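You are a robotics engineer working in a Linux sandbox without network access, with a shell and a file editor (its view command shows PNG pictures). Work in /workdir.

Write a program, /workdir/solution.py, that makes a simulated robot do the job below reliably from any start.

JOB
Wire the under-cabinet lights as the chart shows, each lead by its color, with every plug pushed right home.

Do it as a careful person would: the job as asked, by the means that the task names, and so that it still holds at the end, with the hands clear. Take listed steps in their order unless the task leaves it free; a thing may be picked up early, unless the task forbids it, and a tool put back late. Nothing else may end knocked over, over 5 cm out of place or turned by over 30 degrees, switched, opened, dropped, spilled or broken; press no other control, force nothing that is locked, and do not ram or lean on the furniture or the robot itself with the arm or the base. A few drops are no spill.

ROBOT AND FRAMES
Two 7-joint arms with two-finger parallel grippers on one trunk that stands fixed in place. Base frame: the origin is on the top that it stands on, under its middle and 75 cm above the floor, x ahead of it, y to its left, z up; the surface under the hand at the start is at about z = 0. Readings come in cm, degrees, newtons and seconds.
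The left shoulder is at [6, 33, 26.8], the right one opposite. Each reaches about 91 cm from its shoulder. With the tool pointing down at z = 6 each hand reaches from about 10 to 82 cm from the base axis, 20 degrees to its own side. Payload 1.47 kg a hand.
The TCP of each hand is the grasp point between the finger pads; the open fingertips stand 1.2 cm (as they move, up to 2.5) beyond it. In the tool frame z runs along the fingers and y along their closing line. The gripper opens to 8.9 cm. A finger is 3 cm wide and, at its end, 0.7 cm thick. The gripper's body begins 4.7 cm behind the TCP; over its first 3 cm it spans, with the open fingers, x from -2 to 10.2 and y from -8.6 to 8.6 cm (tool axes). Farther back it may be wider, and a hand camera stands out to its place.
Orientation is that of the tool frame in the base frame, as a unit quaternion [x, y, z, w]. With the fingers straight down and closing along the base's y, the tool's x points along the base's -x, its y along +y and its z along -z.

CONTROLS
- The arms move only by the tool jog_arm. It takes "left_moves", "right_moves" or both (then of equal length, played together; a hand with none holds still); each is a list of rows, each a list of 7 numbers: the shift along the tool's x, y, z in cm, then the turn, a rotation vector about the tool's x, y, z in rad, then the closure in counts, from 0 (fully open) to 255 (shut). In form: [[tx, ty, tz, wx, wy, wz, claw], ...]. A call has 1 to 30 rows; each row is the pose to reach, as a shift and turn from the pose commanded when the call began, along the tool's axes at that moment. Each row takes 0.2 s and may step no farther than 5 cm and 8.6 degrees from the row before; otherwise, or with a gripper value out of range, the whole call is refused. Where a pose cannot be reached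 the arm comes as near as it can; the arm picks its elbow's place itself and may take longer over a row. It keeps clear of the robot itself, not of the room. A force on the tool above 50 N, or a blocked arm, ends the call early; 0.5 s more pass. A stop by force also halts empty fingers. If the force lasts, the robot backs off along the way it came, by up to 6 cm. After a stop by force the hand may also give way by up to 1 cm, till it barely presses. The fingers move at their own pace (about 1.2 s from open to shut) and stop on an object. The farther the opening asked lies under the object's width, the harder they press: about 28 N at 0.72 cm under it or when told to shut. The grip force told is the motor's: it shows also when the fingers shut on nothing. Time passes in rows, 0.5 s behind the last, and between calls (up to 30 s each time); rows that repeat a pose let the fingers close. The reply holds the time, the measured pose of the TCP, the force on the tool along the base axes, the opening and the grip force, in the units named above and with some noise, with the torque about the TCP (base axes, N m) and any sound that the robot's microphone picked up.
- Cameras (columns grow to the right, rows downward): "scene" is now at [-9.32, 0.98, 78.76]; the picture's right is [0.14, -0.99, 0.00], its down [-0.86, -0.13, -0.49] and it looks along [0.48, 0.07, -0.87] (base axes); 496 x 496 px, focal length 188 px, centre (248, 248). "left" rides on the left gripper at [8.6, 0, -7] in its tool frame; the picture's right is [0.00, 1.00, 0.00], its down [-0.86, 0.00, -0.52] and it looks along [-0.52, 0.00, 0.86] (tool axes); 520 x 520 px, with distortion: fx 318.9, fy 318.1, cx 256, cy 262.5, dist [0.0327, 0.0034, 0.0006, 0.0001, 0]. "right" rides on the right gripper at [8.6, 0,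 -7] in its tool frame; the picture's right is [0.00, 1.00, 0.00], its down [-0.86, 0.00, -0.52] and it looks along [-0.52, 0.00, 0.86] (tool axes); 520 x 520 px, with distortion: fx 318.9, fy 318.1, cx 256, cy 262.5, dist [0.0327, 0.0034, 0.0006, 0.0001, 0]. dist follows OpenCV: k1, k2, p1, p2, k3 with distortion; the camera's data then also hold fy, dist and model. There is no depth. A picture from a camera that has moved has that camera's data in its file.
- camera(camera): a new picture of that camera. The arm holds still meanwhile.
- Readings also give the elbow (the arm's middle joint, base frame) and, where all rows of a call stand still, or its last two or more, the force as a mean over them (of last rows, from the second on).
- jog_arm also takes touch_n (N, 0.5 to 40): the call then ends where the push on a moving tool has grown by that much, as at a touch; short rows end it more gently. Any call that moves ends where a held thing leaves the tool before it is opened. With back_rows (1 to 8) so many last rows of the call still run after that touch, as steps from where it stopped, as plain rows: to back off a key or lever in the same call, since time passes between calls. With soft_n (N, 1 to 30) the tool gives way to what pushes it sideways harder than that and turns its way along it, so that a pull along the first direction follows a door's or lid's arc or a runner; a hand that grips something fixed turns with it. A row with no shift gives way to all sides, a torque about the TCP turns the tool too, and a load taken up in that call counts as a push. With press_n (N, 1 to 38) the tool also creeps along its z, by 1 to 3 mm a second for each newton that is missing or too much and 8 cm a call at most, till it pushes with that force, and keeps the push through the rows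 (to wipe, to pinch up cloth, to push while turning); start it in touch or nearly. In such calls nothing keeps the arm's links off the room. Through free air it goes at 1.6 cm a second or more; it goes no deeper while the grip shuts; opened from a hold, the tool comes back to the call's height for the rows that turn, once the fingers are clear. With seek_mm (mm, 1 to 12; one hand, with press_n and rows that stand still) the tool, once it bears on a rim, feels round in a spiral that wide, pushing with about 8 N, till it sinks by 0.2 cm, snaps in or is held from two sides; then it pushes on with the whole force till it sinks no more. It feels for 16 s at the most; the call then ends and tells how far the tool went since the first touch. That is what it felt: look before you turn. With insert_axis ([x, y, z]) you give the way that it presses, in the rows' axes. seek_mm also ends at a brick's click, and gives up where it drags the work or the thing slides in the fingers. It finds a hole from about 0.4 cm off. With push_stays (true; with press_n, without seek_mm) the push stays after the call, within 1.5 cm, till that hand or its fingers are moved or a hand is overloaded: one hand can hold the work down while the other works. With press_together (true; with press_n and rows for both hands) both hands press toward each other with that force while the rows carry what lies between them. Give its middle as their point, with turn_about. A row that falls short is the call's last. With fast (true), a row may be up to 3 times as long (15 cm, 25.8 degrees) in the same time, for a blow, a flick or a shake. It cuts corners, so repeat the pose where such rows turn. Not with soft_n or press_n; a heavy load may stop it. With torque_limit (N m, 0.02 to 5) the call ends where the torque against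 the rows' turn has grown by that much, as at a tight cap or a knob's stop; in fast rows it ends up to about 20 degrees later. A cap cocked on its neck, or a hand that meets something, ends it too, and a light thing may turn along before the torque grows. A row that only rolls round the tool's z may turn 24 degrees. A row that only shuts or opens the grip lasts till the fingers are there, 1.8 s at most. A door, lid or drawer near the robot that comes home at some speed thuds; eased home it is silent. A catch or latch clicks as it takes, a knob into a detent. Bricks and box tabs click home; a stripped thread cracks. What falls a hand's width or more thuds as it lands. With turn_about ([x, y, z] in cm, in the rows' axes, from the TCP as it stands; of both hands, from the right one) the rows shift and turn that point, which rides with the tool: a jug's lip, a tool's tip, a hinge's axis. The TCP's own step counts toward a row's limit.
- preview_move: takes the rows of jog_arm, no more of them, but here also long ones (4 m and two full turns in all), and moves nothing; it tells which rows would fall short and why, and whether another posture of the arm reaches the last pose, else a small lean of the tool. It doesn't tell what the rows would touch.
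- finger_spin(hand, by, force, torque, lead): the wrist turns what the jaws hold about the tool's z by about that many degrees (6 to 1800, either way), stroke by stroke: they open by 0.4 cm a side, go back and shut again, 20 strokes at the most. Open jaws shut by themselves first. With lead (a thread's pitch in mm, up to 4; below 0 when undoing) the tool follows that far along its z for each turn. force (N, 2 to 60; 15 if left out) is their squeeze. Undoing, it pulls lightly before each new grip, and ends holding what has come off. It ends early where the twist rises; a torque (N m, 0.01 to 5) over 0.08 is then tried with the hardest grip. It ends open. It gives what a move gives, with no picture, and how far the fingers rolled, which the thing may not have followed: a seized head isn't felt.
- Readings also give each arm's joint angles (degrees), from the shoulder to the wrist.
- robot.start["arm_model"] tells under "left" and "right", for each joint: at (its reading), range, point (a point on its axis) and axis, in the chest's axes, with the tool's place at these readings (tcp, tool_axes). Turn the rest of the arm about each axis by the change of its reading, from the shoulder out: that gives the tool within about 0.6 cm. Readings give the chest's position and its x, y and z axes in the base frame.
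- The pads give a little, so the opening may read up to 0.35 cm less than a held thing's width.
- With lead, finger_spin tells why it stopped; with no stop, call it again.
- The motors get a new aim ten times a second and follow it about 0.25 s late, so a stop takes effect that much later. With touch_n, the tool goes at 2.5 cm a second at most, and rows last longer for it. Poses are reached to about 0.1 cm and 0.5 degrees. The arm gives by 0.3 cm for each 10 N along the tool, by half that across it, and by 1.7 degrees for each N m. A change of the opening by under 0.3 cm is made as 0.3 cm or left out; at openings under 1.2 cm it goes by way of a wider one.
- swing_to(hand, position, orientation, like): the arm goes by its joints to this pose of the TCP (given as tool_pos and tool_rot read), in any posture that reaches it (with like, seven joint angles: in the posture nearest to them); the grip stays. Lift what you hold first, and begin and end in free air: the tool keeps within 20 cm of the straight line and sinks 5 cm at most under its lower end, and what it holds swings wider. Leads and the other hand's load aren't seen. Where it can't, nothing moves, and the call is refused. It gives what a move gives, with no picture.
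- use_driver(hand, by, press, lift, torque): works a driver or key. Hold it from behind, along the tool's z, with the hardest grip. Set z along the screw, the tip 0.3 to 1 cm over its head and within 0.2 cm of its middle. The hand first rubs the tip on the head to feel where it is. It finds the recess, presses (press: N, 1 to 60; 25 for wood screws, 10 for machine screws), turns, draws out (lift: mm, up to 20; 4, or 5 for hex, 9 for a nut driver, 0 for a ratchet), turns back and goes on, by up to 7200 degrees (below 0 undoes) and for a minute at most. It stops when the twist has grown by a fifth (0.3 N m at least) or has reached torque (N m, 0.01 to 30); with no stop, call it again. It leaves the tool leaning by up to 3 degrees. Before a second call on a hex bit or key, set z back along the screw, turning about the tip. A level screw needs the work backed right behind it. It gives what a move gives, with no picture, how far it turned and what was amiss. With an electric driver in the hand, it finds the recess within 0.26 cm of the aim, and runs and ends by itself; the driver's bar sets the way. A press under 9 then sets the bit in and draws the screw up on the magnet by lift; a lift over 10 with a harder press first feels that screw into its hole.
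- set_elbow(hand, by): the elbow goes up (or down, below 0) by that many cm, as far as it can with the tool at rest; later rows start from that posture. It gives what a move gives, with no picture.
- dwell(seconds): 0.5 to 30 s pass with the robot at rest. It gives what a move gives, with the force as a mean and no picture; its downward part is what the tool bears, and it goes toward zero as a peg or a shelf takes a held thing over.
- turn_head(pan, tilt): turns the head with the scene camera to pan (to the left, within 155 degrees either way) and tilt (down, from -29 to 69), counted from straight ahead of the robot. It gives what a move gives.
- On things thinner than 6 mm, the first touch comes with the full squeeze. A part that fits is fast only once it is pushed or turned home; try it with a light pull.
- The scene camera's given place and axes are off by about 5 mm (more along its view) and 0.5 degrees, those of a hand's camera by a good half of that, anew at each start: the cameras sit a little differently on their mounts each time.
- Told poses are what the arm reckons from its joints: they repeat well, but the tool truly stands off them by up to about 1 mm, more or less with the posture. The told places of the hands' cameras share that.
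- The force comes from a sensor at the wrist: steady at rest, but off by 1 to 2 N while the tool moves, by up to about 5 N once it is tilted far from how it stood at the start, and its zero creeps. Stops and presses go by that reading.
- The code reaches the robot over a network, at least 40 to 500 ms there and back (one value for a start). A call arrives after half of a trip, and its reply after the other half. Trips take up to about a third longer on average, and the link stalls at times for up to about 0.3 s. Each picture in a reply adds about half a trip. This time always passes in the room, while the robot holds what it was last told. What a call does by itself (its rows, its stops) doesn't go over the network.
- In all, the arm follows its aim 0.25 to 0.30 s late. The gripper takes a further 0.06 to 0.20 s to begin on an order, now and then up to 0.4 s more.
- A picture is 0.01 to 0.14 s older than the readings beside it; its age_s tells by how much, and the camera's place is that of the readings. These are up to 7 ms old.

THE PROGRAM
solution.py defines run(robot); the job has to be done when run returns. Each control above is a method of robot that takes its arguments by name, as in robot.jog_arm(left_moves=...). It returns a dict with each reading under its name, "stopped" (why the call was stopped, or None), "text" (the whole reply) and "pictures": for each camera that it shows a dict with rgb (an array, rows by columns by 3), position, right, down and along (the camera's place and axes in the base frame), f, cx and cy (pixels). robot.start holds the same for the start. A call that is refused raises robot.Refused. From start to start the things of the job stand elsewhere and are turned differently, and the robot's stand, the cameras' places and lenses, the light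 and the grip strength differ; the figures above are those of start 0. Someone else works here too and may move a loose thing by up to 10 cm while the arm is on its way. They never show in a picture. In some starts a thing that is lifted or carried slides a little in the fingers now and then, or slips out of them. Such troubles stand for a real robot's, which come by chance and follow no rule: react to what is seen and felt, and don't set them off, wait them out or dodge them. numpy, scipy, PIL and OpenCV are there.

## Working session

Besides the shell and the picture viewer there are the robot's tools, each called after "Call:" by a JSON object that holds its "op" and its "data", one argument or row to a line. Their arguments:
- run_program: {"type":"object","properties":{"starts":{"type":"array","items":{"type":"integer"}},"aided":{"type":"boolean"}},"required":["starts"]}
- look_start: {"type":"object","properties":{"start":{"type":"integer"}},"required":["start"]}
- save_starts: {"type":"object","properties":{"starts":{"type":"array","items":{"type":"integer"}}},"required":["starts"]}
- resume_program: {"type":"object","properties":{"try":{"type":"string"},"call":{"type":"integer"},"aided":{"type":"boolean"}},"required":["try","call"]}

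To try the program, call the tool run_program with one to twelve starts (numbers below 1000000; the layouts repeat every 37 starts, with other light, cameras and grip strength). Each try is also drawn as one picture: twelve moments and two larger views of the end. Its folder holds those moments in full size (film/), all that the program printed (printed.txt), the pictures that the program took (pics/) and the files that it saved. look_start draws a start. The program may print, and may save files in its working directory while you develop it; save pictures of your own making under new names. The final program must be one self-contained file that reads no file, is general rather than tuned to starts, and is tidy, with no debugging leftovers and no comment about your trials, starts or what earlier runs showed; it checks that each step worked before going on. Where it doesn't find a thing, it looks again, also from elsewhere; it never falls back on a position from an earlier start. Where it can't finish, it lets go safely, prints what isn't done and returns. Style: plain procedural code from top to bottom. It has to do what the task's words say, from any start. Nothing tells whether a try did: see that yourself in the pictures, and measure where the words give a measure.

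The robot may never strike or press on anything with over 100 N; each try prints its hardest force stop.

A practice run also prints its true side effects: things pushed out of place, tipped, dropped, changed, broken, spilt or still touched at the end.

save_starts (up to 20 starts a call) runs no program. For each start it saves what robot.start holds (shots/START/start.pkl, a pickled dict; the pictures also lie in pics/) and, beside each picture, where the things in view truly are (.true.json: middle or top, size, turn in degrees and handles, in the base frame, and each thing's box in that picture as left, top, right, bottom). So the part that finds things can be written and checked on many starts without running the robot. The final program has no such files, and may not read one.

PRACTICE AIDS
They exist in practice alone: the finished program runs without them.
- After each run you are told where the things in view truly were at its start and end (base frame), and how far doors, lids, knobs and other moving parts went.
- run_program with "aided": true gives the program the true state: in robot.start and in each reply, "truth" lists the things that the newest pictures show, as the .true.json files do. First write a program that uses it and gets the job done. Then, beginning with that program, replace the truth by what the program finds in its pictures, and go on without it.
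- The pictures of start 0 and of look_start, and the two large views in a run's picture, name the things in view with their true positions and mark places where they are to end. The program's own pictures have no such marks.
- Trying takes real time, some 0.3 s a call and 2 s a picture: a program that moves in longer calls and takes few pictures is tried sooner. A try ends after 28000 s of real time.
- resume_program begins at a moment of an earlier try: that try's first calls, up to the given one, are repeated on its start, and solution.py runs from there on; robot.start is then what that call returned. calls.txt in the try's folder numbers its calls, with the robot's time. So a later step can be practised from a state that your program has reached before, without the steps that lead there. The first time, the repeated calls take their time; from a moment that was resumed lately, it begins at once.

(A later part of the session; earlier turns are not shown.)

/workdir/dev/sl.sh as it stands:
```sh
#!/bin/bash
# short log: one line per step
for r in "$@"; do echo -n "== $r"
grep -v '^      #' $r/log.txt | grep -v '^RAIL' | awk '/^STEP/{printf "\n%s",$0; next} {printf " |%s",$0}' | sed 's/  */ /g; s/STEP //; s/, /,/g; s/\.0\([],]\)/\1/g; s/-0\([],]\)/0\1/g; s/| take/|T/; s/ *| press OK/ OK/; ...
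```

Call:
{"op": "run_program", "data": {
  "starts": [10,11,12,14,15,17,18,19,21,22,24,26],
  "aided": true
}}

```text
start 10: the program ran to its end; ended at 954 s after 366 calls; force stops 0; side effects: none; picture: runs/016_start10/film.png
truly, at the start (base frame, cm): black lead middle [16.6, -0.7, 0.2]; black plug middle [20.5, -21.4, 0.6], turned -169.0 degrees; yellow lead middle [25.3, -14.3, 0.2]; yellow plug middle [26.2, 6.8, 0.6], turned -2.0 degrees; yellow plug middle [24.6, -35.3, 0.6], turned 178.0 degrees; red lead middle [26.9, 7.1, 0.2]; red plug middle [26.8, -14.0, 0.6], turned 180.0 degrees; green lead middle [29.1, -9.5, 0.2]; green plug middle [29.5, 11.5, 0.6], turned -1.0 degrees; green plug middle [28.7, -30.6, 0.6], turned 179.0 degrees; blue lead middle [36.8, 4.8, 0.2]; blue plug middle [37.9, 25.8, 0.6], turned -3.0 degrees; blue plug middle [35.6, -16.3, 0.6], turned 177.0 degrees; purple lead middle [37.1, -13.1, 0.2]; purple plug middle [39.9, 7.8, 0.6], turned -8.0 degrees; purple plug middle [34.2, -34.0, 0.6], turned 172.0 degrees
truly, at the end (base frame, cm): black lead middle [30.3, 14.2, 1.8]; black plug middle [41.2, 8.5, 4.1], turned -90.0 degrees; yellow lead middle [30.8, 20.6, 1.7]; yellow plug middle [41.2, 12.3, 4.2], turned -90.0 degrees; red lead middle [30.5, -2.7, 2.1]; red plug middle [41.2, -9.4, 4.2], turned -90.0 degrees; red plug middle [41.2, 4.7, 4.2], turned -90.0 degrees; green lead middle [30.5, -7.6, 1.7]; green plug middle [41.2, -2.5, 4.2], turned -90.0 degrees; green plug middle [41.2, -13.1, 4.2], turned -90.0 degrees; blue lead middle [30.2, -22.3, 2.1]; blue plug middle [41.2, -16.9, 4.2], turned -90.0 degrees; blue plug middle [41.2, -27.5, 4.2], turned -90.0 degrees; purple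 lead middle [30.7, -28.0, 1.8]; purple plug middle [41.2, -20.6, 4.2], turned -90.0 degrees; purple plug middle [41.2, -35.8, 4.2], turned -90.0 degrees
All twelve plugs are home as the chart shows.
steps 15 none 0 failed 0

start 11: the program ran to its end; ended at 1204 s after 480 calls; force stops 0; side effects: none; picture: runs/016_start11/film.png
truly, at the start (base frame, cm): black lead middle [22.7, 6.4, 0.3]; black plug middle [22.9, 27.4, 0.6], turned -1.0 degrees; black plug middle [22.3, -14.7, 1.0], turned 178.0 degrees; yellow lead middle [22.2, -14.6, 0.2]; yellow plug middle [17.2, 5.9, 0.6], turned 14.0 degrees; yellow plug middle [27.2, -35.1, 0.6], turned -166.0 degrees; red lead middle [26.4, 7.7, 0.2]; red plug middle [26.5, 28.8, 0.6], turned 0.0 degrees; red plug middle [26.3, -13.4, 0.6], turned 180.0 degrees; green lead middle [37.2, -4.9, 0.3]; green plug middle [41.7, 15.7, 0.6], turned -10.0 degrees; green plug middle [33.4, -25.7, 0.6], turned 170.0 degrees; blue lead middle [39.8, 7.5, 0.3]; blue plug middle [41.2, 28.5, 0.6], turned -3.0 degrees; blue plug middle [38.5, -13.5, 0.6], turned 179.0 degrees; purple lead middle [40.1, -16.0, 0.4]
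truly, at the end (base frame, cm): black lead middle [30.4, 14.2, 1.8]; black plug middle [41.2, 8.5, 4.2], turned -90.0 degrees; yellow lead middle [30.8, 20.8, 1.9]; yellow plug middle [41.2, 12.3, 4.2], turned -90.0 degrees; red lead middle [30.6, -2.4, 2.0]; red plug middle [41.2, 4.7, 4.2], turned -90.0 degrees; red plug middle [41.2, -9.4, 4.2], turned -90.0 degrees; green lead middle [32.6, -8.7, 2.2]; green plug middle [41.2, -2.5, 4.2], turned 91.0 degrees; green plug middle [41.1, -13.0, 4.1], turned 87.0 degrees; blue lead middle [30.7, -21.0, 1.7]; blue plug middle [41.2, -27.5, 4.2], turned -90.0 degrees; blue plug middle [41.2, -16.9, 4.2], turned -90.0 degrees; purple lead middle [34.5, -32.1, 2.1]; purple plug middle [41.2, -35.8, 4.2], turned -90.0 degrees; purple plug middle [41.2, -20.6, 4.2], turned 87.0 degrees
All twelve plugs are home as the chart shows.
steps 22 none 0 failed 1

start 12: the program ran to its end; ended at 1228 s after 452 calls; force stops 0; side effects: none; picture: runs/016_start12/film.png
truly, at the start (base frame, cm): black lead middle [20.5, 1.4, 0.2]; black plug middle [24.0, 22.2, 0.6], turned -9.0 degrees; black plug middle [17.1, -19.4, 0.6], turned 171.0 degrees; yellow lead middle [27.8, -25.4, 0.2]; yellow plug middle [23.6, -4.8, 0.6], turned 12.0 degrees; yellow plug middle [32.1, -46.1, 0.6], turned -168.0 degrees; red lead middle [39.5, 2.2, 0.6]; red plug middle [38.2, 23.1, 0.6], turned -5.0 degrees; red plug middle [40.5, -18.6, 0.6], turned 171.0 degrees; green lead middle [30.2, -5.0, 0.2]; green plug middle [30.4, 16.1, 0.6], turned -1.0 degrees; green plug middle [30.0, -26.0, 0.6], turned 179.0 degrees; blue lead middle [37.9, -5.4, 0.3]; blue plug middle [41.2, 15.4, 0.6], turned -9.0 degrees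; blue plug middle [34.7, -26.2, 0.6], turned 172.0 degrees; purple lead middle [40.1, -8.6, 0.2]
truly, at the end (base frame, cm): black lead middle [30.5, 9.4, 1.8]; black plug middle [41.2, 14.5, 4.2], turned -90.0 degrees; black plug middle [41.2, 3.5, 4.2], turned -90.0 degrees; yellow lead middle [30.7, 15.2, 1.8]; yellow plug middle [41.2, 7.3, 4.2], turned -90.0 degrees; yellow plug middle [41.2, 23.5, 4.2], turned -90.0 degrees; red lead middle [30.7, -7.3, 1.8]; red plug middle [41.2, -14.4, 4.2], turned -89.0 degrees; red plug middle [41.2, -0.3, 4.2], turned -90.0 degrees; green lead middle [30.4, -12.5, 1.9]; green plug middle [41.1, -18.1, 4.2], turned -90.0 degrees; blue lead middle [30.9, -28.1, 2.3]; blue plug middle [41.1, -32.5, 4.3], turned -91.0 degrees; blue plug middle [41.2, -21.9, 4.2], turned -90.0 degrees; purple lead middle [30.8, -34.3, 1.7]; purple plug middle [41.1, -40.8, 4.2], turned -90.0 degrees
All twelve plugs are home as the chart shows.
steps 20 none 0 failed 0

start 14: the program ran to its end; ended at 1032 s after 414 calls; force stops 0; side effects: none; picture: runs/016_start14/film.png
truly, at the start (base frame, cm): black lead middle [16.6, -4.2, 0.2]; yellow lead middle [25.3, -14.1, 0.2]; red lead middle [26.4, 0.5, 0.2]; green lead middle [30.5, -10.2, 0.2]; green plug middle [30.2, 10.9, 0.6], turned 1.0 degrees; green plug middle [31.3, -31.1, 0.6], turned 175.0 degrees; blue lead middle [35.5, 5.4, 0.2]; blue plug middle [31.6, 26.1, 0.6], turned 9.0 degrees; blue plug middle [39.2, -15.3, 0.6], turned -172.0 degrees; purple lead middle [32.8, -6.5, 0.5]; purple plug middle [38.4, 13.7, 0.6], turned -10.0 degrees; purple plug middle [28.1, -27.0, 0.6], turned 173.0 degrees; wiring chart middle [63.3, -1.6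, 13.3], turned -91.0 degrees
truly, at the end (base frame, cm): black lead middle [30.4, 14.6, 1.9]; black plug middle [41.2, 8.5, 4.2], turned -89.0 degrees; black plug middle [41.2, 19.5, 4.2], turned -90.0 degrees; yellow lead middle [30.9, 20.6, 1.7]; yellow plug middle [41.2, 12.3, 4.2], turned -90.0 degrees; red lead middle [30.5, -2.3, 2.2]; red plug middle [41.2, -9.4, 4.2], turned -90.0 degrees; red plug middle [41.2, 4.7, 4.2], turned -90.0 degrees; green lead middle [30.4, -7.2, 1.8]; green plug middle [41.2, -13.1, 4.2], turned -90.0 degrees; green plug middle [41.2, -2.5, 4.2], turned -90.0 degrees; blue lead middle [33.6, -17.9, 2.5]; blue plug middle [41.2, -16.9, 4.2], turned -90.0 degrees; blue plug middle [41.2, -27.5, 4.2], turned -90.0 degrees; purple lead middle [30.8, -27.2, 1.8]; purple plug middle [41.1, -35.8, 4.2], turned -90.0 degrees
All twelve plugs are home as the chart shows.
steps 18 none 0 failed 0

start 15: the program ran to its end; ended at 1249 s after 462 calls; force stops 0; side effects: none; picture: runs/016_start15/film.png
truly, at the start (base frame, cm): black lead middle [16.2, -14.4, 0.2]; black plug middle [13.2, 6.4, 0.6], turned 8.0 degrees; black plug middle [19.3, -35.3, 0.6], turned -172.0 degrees; yellow lead middle [22.8, -16.1, 0.2]; yellow plug middle [17.8, 4.3, 0.6], turned 14.0 degrees; yellow plug middle [27.8, -36.6, 0.6], turned -166.0 degrees; red lead middle [27.6, -6.4, 0.2]; red plug middle [27.9, 14.7, 0.6], turned -1.0 degrees; red plug middle [27.4, -27.4, 0.6], turned 179.0 degrees; green lead middle [29.0, -24.8, 0.2]; green plug middle [29.6, -3.7, 0.6], turned -2.0 degrees; green plug middle [28.4, -45.8, 0.6], turned 178.0 degrees; blue lead middle [36.7, -10.0, 0.2]; blue plug middle [38.1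, 11.0, 0.6], turned -4.0 degrees; blue plug middle [35.3, -31.0, 0.6], turned 176.0 degrees; purple lead middle [40.4, -14.3, 0.2]
truly, at the end (base frame, cm): black lead middle [30.4, 3.7, 1.8]; black plug middle [41.2, -1.5, 4.2], turned -90.0 degrees; black plug middle [41.2, 9.5, 4.2], turned -89.0 degrees; yellow lead middle [30.9, 10.3, 1.7]; yellow plug middle [41.2, 18.5, 4.2], turned -90.0 degrees; yellow plug middle [41.2, 2.3, 4.2], turned -90.0 degrees; red lead middle [30.6, -11.9, 1.9]; red plug middle [41.2, -19.4, 4.2], turned -90.0 degrees; red plug middle [41.2, -5.3, 4.2], turned -90.0 degrees; green lead middle [30.3, -17.9, 1.8]; green plug middle [41.1, -23.1, 4.1], turned -90.0 degrees; blue lead middle [30.5, -32.5, 2.0]; blue plug middle [41.1, -37.5, 4.2], turned -90.0 degrees; blue plug middle [41.2, -26.9, 4.2], turned -90.0 degrees; purple lead middle [31.0, -37.3, 2.2]; purple plug middle [41.2, -30.6, 4.2], turned -90.0 degrees
All twelve plugs are home as the chart shows.
steps 21 none 0 failed 0

start 17: the program ran to its end; ended at 1140 s after 405 calls; force stops 0; side effects: none; picture: runs/016_start17/film.png
truly, at the start (base frame, cm): black lead middle [22.8, 9.3, 0.2]; black plug middle [27.1, 29.9, 0.6], turned -11.0 degrees; black plug middle [18.7, -11.4, 0.6], turned 168.0 degrees; yellow lead middle [21.9, -13.2, 0.2]; yellow plug middle [25.0, 7.6, 0.6], turned -14.0 degrees; yellow plug middle [20.0, -34.2, 0.6], turned 175.0 degrees; red lead middle [27.2, -7.7, 0.2]; red plug middle [26.7, 13.3, 0.6], turned 1.0 degrees; red plug middle [27.6, -28.8, 0.6], turned -179.0 degrees; green lead middle [32.1, -15.7, 0.2]; green plug middle [32.3, 5.4, 0.6], turned 0.0 degrees; green plug middle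 [32.0, -36.7, 0.6], turned 180.0 degrees; blue lead middle [41.0, 6.7, 0.2]; blue plug middle [40.6, 27.8, 0.6], turned 1.0 degrees; blue plug middle [41.3, -14.3, 0.6], turned -179.0 degrees; purple lead middle [37.5, -7.2, 0.2]
truly, at the end (base frame, cm): black lead middle [30.5, 14.4, 1.8]; black plug middle [41.2, 19.5, 4.2], turned -89.0 degrees; black plug middle [41.2, 8.5, 4.2], turned -90.0 degrees; yellow lead middle [30.8, 20.7, 1.8]; yellow plug middle [41.2, 28.5, 4.2], turned -90.0 degrees; yellow plug middle [41.2, 12.3, 4.2], turned -90.0 degrees; red lead middle [30.5, -2.8, 2.1]; red plug middle [41.2, -9.4, 4.2], turned -90.0 degrees; red plug middle [41.2, 4.7, 4.2], turned -90.0 degrees; green lead middle [30.6, -6.5, 2.0]; green plug middle [41.2, -13.1, 4.2], turned -90.0 degrees; green plug middle [41.2, -2.5, 4.2], turned -89.0 degrees; blue lead middle [30.9, -20.1, 3.5]; blue plug middle [41.2, -16.9, 4.2], turned -90.0 degrees; blue plug middle [41.2, -27.5, 4.2], turned -90.0 degrees; purple lead middle [32.6, -25.1, 3.6]
All twelve plugs are home as the chart shows.
steps 17 none 0 failed 0

start 18: the program ran to its end; ended at 1139 s after 399 calls; force stops 0; side effects: none; picture: runs/016_start18/film.png
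truly, at the start (base frame, cm): black lead middle [20.9, 12.3, 0.2]; yellow lead middle [21.9, -11.9, 0.2]; red lead middle [31.6, 13.0, 0.2]; red plug middle [36.6, 33.5, 0.6], turned -13.0 degrees; green lead middle [26.8, -11.3, 0.4]; green plug middle [25.9, 9.6, 0.6], turned 13.0 degrees; blue lead middle [37.0, -0.7, 0.5]; blue plug middle [35.6, 20.3, 0.6], turned 2.0 degrees; blue plug middle [37.9, -21.8, 0.6], turned -175.0 degrees; purple lead middle [37.4, -10.7, 0.5]; purple plug middle [38.5, 9.9, 0.6], turned -17.0 degrees; purple plug middle [39.9, -31.4, 0.6], turned -176.0 degrees; wiring chart middle [62.7, -8.3, 13.3], turned -93.0 degrees
truly, at the end (base frame, cm): black lead middle [30.4, 14.7, 1.8]; black plug middle [41.2, 8.5, 4.2], turned -90.0 degrees; yellow lead middle [30.8, 20.7, 2.0]; yellow plug middle [41.2, 12.3, 4.3], turned -91.0 degrees; red lead middle [30.6, -3.4, 1.9]; red plug middle [41.2, -9.4, 4.2], turned -90.0 degrees; red plug middle [41.1, 4.7, 4.2], turned -90.0 degrees; green lead middle [30.4, -8.2, 2.0]; green plug middle [41.2, -2.5, 4.3], turned -88.0 degrees; green plug middle [41.1, -13.1, 4.3], turned -91.0 degrees; blue lead middle [30.5, -23.3, 2.4]; blue plug middle [41.2, -16.9, 4.2], turned 96.0 degrees; blue plug middle [41.2, -27.5, 4.2], turned 88.0 degrees; purple lead middle [30.8, -26.5, 2.1]; purple plug middle [41.2, -20.6, 4.2], turned -90.0 degrees; purple plug middle [41.2, -35.8, 4.2], turned -90.0 degrees
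All twelve plugs are home as the chart shows.
steps 17 none 0 failed 0

start 19: the program ran to its end; ended at 1212 s after 422 calls; force stops 0; side effects: none; picture: runs/016_start19/film.png
truly, at the start (base frame, cm): black lead middle [17.3, 2.3, 0.2]; yellow lead middle [24.0, -11.7, 0.2]; yellow plug middle [25.6, 9.3, 0.6], turned -4.0 degrees; yellow plug middle [22.5, -32.7, 0.6], turned 176.0 degrees; red lead middle [23.4, -0.6, 0.2]; red plug middle [26.2, 20.2, 0.6], turned -8.0 degrees; green lead middle [32.2, -16.6, 0.2]; green plug middle [29.7, 4.3, 0.6], turned 7.0 degrees; green plug middle [34.8, -37.5, 0.6], turned -173.0 degrees; blue lead middle [35.7, 0.4, 0.2]; blue plug middle [37.9, 21.3, 0.6], turned -5.0 degrees; blue plug middle [33.5, -20.6, 0.6], turned 174.0 degrees; purple lead middle [39.4, -8.6, 0.2]; purple plug middle [41.4, 12.3, 0.6], turned -12.0 degrees; purple plug middle [40.3, -29.6, 0.6], turned -176.0 degrees; wiring chart middle [62.9, -4.3, 13.3], turned -95.0 degrees
truly, at the end (base frame, cm): black lead middle [30.3, 14.1, 1.9]; black plug middle [41.2, 8.5, 4.2], turned -89.0 degrees; yellow lead middle [30.8, 20.5, 1.6]; yellow plug middle [41.2, 12.3, 4.2], turned -91.0 degrees; red lead middle [30.5, -2.5, 2.2]; red plug middle [41.2, -9.4, 4.2], turned -90.0 degrees; red plug middle [41.2, 4.7, 4.2], turned -89.0 degrees; green lead middle [30.4, -7.7, 1.8]; green plug middle [41.2, -13.1, 4.2], turned -89.0 degrees; green plug middle [41.2, -2.5, 4.2], turned -90.0 degrees; blue lead middle [31.3, -23.4, 1.9]; blue plug middle [41.1, -16.9, 4.2], turned -90.0 degrees; blue plug middle [41.2, -27.5, 4.2], turned -90.0 degrees; purple lead middle [32.1, -29.2, 2.4]; purple plug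 middle [41.2, -20.6, 4.2], turned 92.0 degrees; purple plug middle [41.2, -35.8, 4.2], turned 90.0 degrees
All twelve plugs are home as the chart shows.
steps 16 none 0 failed 0

start 21: the program ran to its end; ended at 1088 s after 448 calls; force stops 0; side effects: none; picture: runs/016_start21/film.png
truly, at the start (base frame, cm): black lead middle [16.7, 5.4, 0.2]; black plug middle [11.6, 25.8, 0.6], turned 14.0 degrees; yellow lead middle [27.6, -15.2, 0.2]; red lead middle [30.0, 1.4, 0.2]; red plug middle [30.5, 22.4, 0.6], turned -1.0 degrees; green lead middle [40.1, 1.2, 0.2]; green plug middle [41.0, 22.2, 0.6], turned -2.0 degrees; green plug middle [39.3, -19.9, 0.6], turned 178.0 degrees; blue lead middle [36.0, 13.7, 0.2]; blue plug middle [37.8, 34.7, 0.6], turned -5.0 degrees; blue plug middle [34.1, -7.3, 0.6], turned 175.0 degrees; purple lead middle [35.6, -6.0, 0.2]; purple plug middle [37.4, 15.0, 0.6], turned -9.0 degrees; purple plug middle [34.6, -27.0, 0.6], turned 177.0 degrees; wiring chart middle [64.2, 0.9, 13.3], turned -92.0 degrees
truly, at the end (base frame, cm): black lead middle [30.4, 19.5, 1.8]; black plug middle [41.2, 13.5, 4.1], turned -89.0 degrees; yellow lead middle [33.0, 21.3, 2.4]; yellow plug middle [41.1, 17.3, 4.3], turned -96.0 degrees; red lead middle [30.5, 2.8, 1.9]; red plug middle [41.2, -4.4, 4.2], turned -90.0 degrees; red plug middle [41.2, 9.7, 4.2], turned -90.0 degrees; green lead middle [30.6, -4.2, 1.7]; green plug middle [41.2, -8.1, 4.2], turned -90.0 degrees; green plug middle [41.2, 2.5, 4.2], turned -91.0 degrees; blue lead middle [32.0, -13.9, 2.4]; blue plug middle [41.2, -22.5, 4.2], turned -90.0 degrees; blue plug middle [41.2, -11.9, 4.2], turned -92.0 degrees; purple lead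 middle [34.9, -16.8, 4.2]; purple plug middle [41.1, -30.7, 4.2], turned -94.0 degrees; purple plug middle [41.1, -15.5, 4.2], turned -93.0 degrees
All twelve plugs are home as the chart shows.
steps 19 none 0 failed 2

start 22: the program ran to its end; ended at 1419 s after 517 calls; force stops 0; side effects: none; picture: runs/016_start22/film.png
truly, at the start (base frame, cm): black lead middle [20.9, -0.2, 0.2]; black plug middle [22.4, 20.9, 0.6], turned -4.0 degrees; black plug middle [19.4, -21.2, 0.6], turned 176.0 degrees; yellow lead middle [24.8, -5.4, 0.2]; yellow plug middle [25.9, 15.7, 0.6], turned -3.0 degrees; yellow plug middle [23.8, -26.4, 0.6], turned 177.0 degrees; red lead middle [29.2, 0.0, 0.2]; red plug middle [29.7, 21.1, 0.6], turned -1.0 degrees; red plug middle [28.6, -21.0, 0.6], turned 178.0 degrees; green lead middle [40.8, -21.1, 0.2]; green plug middle [41.4, 0.0, 0.6], turned -1.0 degrees; green plug middle [40.3, -42.1, 0.6], turned 178.0 degrees; blue lead middle [39.1, 1.9, 0.2]; blue plug middle [39.3, 23.0, 0.6], turned -1.0 degrees; blue plug middle [38.9, -19.2, 0.6], turned 179.0 degrees; purple lead middle [35.6, -5.0, 0.2]
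truly, at the end (base frame, cm): black lead middle [30.5, 14.2, 1.7]; black plug middle [41.2, 8.5, 4.1], turned -90.0 degrees; yellow lead middle [30.9, 20.6, 1.7]; yellow plug middle [41.2, 12.3, 4.2], turned -91.0 degrees; red lead middle [33.7, -0.3, 2.6]; red plug middle [41.2, -9.4, 4.2], turned -90.0 degrees; red plug middle [41.2, 4.7, 4.1], turned -104.0 degrees; green lead middle [33.0, -3.8, 2.3]; green plug middle [41.2, -2.5, 4.2], turned 88.0 degrees; green plug middle [41.2, -13.1, 4.2], turned -90.0 degrees; blue lead middle [31.8, -18.4, 2.4]; blue plug middle [41.2, -16.9, 4.2], turned -91.0 degrees; blue plug middle [41.2, -27.5, 4.2], turned -90.0 degrees; purple lead middle [30.6, -28.1, 1.8]; purple plug middle [41.2, -20.6, 4.2], turned -89.0 degrees; purple plug middle [41.2, -35.8, 4.2], turned -90.0 degrees
All twelve plugs are home as the chart shows.
steps 23 none 0 failed 2

start 24: the program ran to its end; ended at 1118 s after 405 calls; force stops 0; side effects: none; picture: runs/016_start24/film.png
truly, at the start (base frame, cm): black lead middle [16.7, -13.7, 0.2]; black plug middle [15.7, 7.3, 0.6], turned 3.0 degrees; black plug middle [17.7, -34.8, 0.6], turned -177.0 degrees; yellow lead middle [20.4, -4.8, 0.2]; yellow plug middle [19.2, 16.2, 0.6], turned 3.0 degrees; yellow plug middle [21.7, -25.9, 0.6], turned -177.0 degrees; red lead middle [25.1, -14.0, 0.2]; red plug middle [23.5, 7.0, 0.6], turned 4.0 degrees; red plug middle [26.6, -35.0, 0.6], turned -176.0 degrees; green lead middle [34.3, -5.9, 0.4]; green plug middle [38.7, 14.7, 0.6], turned -14.0 degrees; green plug middle [29.1, -26.2, 0.6], turned 162.0 degrees; blue lead middle [29.2, -4.5, 0.4]; blue plug middle [24.3, 15.8, 0.6], turned 14.0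 degrees; blue plug middle [39.9, -21.1, 0.6], turned -117.0 degrees; purple lead middle [34.1, -18.2, 0.2]
truly, at the end (base frame, cm): black lead middle [30.4, 8.6, 2.1]; black plug middle [41.2, 14.5, 4.2], turned 92.0 degrees; black plug middle [41.2, 3.5, 4.2], turned 90.0 degrees; yellow lead middle [30.9, 15.7, 1.7]; yellow plug middle [41.2, 23.5, 4.3], turned -90.0 degrees; yellow plug middle [41.2, 7.3, 4.3], turned -91.0 degrees; red lead middle [30.5, -7.5, 2.0]; red plug middle [41.1, -14.4, 4.2], turned -89.0 degrees; red plug middle [41.2, -0.3, 4.2], turned -90.0 degrees; green lead middle [30.5, -12.6, 1.7]; green plug middle [41.1, -18.1, 4.2], turned -90.0 degrees; blue lead middle [30.6, -25.8, 2.3]; blue plug middle [41.2, -32.5, 4.2], turned 90.0 degrees; blue plug middle [41.1, -21.9, 4.2], turned 91.0 degrees; purple lead middle [31.0, -33.8, 2.4]; purple plug middle [41.2, -40.8, 4.2], turned -90.0 degrees
All twelve plugs are home as the chart shows.
steps 17 none 0 failed 0

start 26: the program ran to its end; ended at 1215 s after 472 calls; force stops 0; side effects: none; picture: runs/016_start26/film.png
truly, at the start (base frame, cm): black lead middle [23.7, 10.8, 0.2]; black plug middle [26.3, 31.7, 0.6], turned -7.0 degrees; black plug middle [21.2, -10.1, 0.6], turned 173.0 degrees; yellow lead middle [24.9, -7.4, 0.6]; yellow plug middle [31.9, 11.9, 0.6], turned 147.0 degrees; yellow plug middle [23.3, -28.3, 0.6], turned -3.0 degrees; red lead middle [27.2, 3.0, 0.2]; red plug middle [26.2, -18.1, 0.6], turned 177.0 degrees; green lead middle [30.8, -4.7, 0.2]; green plug middle [29.4, 16.3, 0.6], turned 4.0 degrees; green plug middle [32.1, -25.8, 0.6], turned -176.0 degrees; blue lead middle [36.6, -3.3, 0.2]; blue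 plug middle [33.5, 17.4, 0.6], turned 0.0 degrees; blue plug middle [39.9, -24.1, 0.6], turned -174.0 degrees; purple lead middle [35.4, -13.8, 0.3]; purple plug middle [38.4, 7.0, 0.6], turned -4.0 degrees
truly, at the end (base frame, cm): black lead middle [30.4, 14.7, 1.8]; black plug middle [41.2, 8.5, 4.2], turned -90.0 degrees; yellow lead middle [31.2, 19.2, 1.6]; yellow plug middle [41.2, 12.3, 4.2], turned -90.0 degrees; red lead middle [31.4, -2.0, 2.2]; red plug middle [41.1, 4.7, 4.3], turned -91.0 degrees; red plug middle [41.2, -9.4, 4.3], turned -90.0 degrees; green lead middle [35.6, -13.3, 2.8]; green plug middle [41.2, -2.5, 4.2], turned -91.0 degrees; green plug middle [41.1, -13.1, 4.2], turned -89.0 degrees; blue lead middle [33.3, -26.2, 2.1]; blue plug middle [41.2, -16.9, 4.2], turned -90.0 degrees; blue plug middle [41.2, -27.5, 4.2], turned -90.0 degrees; purple lead middle [31.8, -30.5, 3.2]; purple plug middle [41.2, -20.6, 4.2], turned -90.0 degrees; purple plug middle [41.2, -35.8, 4.2], turned -90.0 degrees
All twelve plugs are home as the chart shows.
steps 20 none 0 failed 1
```

```bash
cd /workdir && bash dev/sl.sh runs/016_start* | grep -E '==|FAILED|STOP|HEARD|GONE|MISSING|check|NONE|REFUSED' | sed 's/\[\[.*\]\]//' | cut -c1-220
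```

```text
== runs/016_start10
331 p81 check [1,3]  | seated 1 | shove 0.38 | seated 3 1.2 | shove 0.24
365 p87 check [1,3] 
== runs/016_start11
107 p30 green side r [32,0] -93 -> 7 L[30,-47] |T 2.64 OK | @ [-5,2] -6 | MISSING 35
131 p35 purple cord l [32,20] 337 -> [35,16] |T 2.66 0.24 | MISSING 38
147 p38 green cord l [30,-31] 267 -> [35,-7] |T 2.59 0.27 | MISSING 41
163 p41 green side r [32,-22] -90 -> 5 |T 2.62 OK | MISSING 46
185 p46 purple side r [31,19] 166 -> 9 L[30,14] |T 2.64 | lay_out FAILED | down [32,14]
445 p102 check [1,3]  | seated 1 | shove 0.1 | seated 3 1.21 | shove 0.17
479 p108 check [1,3] 
== runs/016_start12
54 p19 red seated l [40,-14] 0 -> 6 L[32,20] | seated 6 | HEARD pop 60 |H [0.3,-0.1] -2 true [0.2,0] -3 OK | @ [3,-1] -23
417 p97 check [1,3]  | seated 1 | shove 0.06 | seated 3 1.24 | shove 0.08
451 p103 check [1,3] 
== runs/016_start14
379 p90 check [1,3]  | seated 1 | shove 0.05 | seated 3 1.2 | shove 0.07
413 p96 check [1,3] 
== runs/016_start15
426 p99 check [1,3]  | seated 1 | shove 0.08 | seated 3 1.24 | shove 0.08
461 p105 check [1,3] 
== runs/016_start17
71 p22 blue seated l [40,-17] 0 -> 8 L[18,11] | seated 8 | HEARD pop 77 OK | @ [3,5] -26
370 p88 check [1,3]  | seated 1 | shove 0.08 | seated 3 1.2 | shove 0.11
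404 p94 check [1,3] 
== runs/016_start18
92 p27 red side l [37,33] 77 -> 6 L[30,25] |T 2.66 OK | @ [-1,-2] -44 | MISSING 32
364 p87 check [1,3]  | seated 1 | shove 0.08 | seated 3 1.24 | shove 0.12
398 p93 check [1,3] 
== runs/016_start19
379 p97 check [0,1,3]  | seated 0 | shove 0.14 | seated 1 1.23 | shove 0.09 | seated 3 1.23 | shove 0.11
421 p103 check [0,1,3] 
== runs/016_start21
262 p63 yellow cord l [29,-27] 283 -> [33,-17] |T 2.86 0.0 FAILED
315 p74 yellow side l [35,-1] -92 -> 2 |T 2.59 |H [0.1,-0.7] -22 true [0.1,-0.7] -29 | shove 0.01 | press FAILED [-16.26,-3.03,5.46] 1.21 |H [0.1,-0.7] -21 true [0.1,-0.7] -27 OK
404 p95 check [0,1,3]  | seated 0 | shove 0.15 | seated 1 1.24 | shove 0.1 | seated 3 1.21 | shove 0.13
447 p101 check [1,3] 
== runs/016_start22
62 p20 blue side l [32,27] 99 -> 8 L[18,11] |T 2.67 |H [-0.1,-0.3] -9 true [0.2,0.8] 53 | shove 0.0 | press FAILED [13.03,-1.41,5.97] 1.25 |H [0.1,0.2] 28 true [-0.2,0.7] 73 | shove 0.04 | press FAILED [13.14,-0.59,7.4] 
124 p32 green cord l [29,-32] 269 -> [30,-17] |T 2.6 0.29 | MISSING 35
482 p109 check [1,3]  | seated 1 | shove 0.13 | seated 3 1.2 | shove 0.18
516 p115 check [1,3] 
== runs/016_start24
75 p24 purple side r [31,-38] -97 -> 9 L[30,9] |T 2.55 OK | @ [3,0] -33 | MISSING 29
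99 p29 purple side r [33,8] 75 -> 11 |T 2.61 OK | MISSING 34
361 p87 check [1,3,11]  | seated 1 1.19 | shove 0.11 | seated 3 1.19 | shove 0.06 | seated 11 | shove 0.06
404 p93 check [1,3,11] 
== runs/016_start26
55 p19 blue seated l [40,-17] 0 -> 8 L[18,11] | seated 8 | HEARD pop 61 |H [0.3,-0.1] 0 true [0.3,0] 0 OK | @ [5,7] -29
193 p47 green side r [32,-42] -76 -> 7 L[30,-47] |T 2.58 |H [0.1,-0.5] -20 true [0.1,-0.5] -26 | shove 0.03 | press FAILED [9.26,-2.72,5.48] 1.2 |H [0.1,-0.5] -20 true [0.1,-0.5] -24 OK | @ [2,4] 46
429 p99 check [0,1,3]  | seated 0 | shove 0.11 | seated 1 1.24 | shove 0.1 | seated 3 1.24 | shove 0.04
471 p105 check [1,3] 
```

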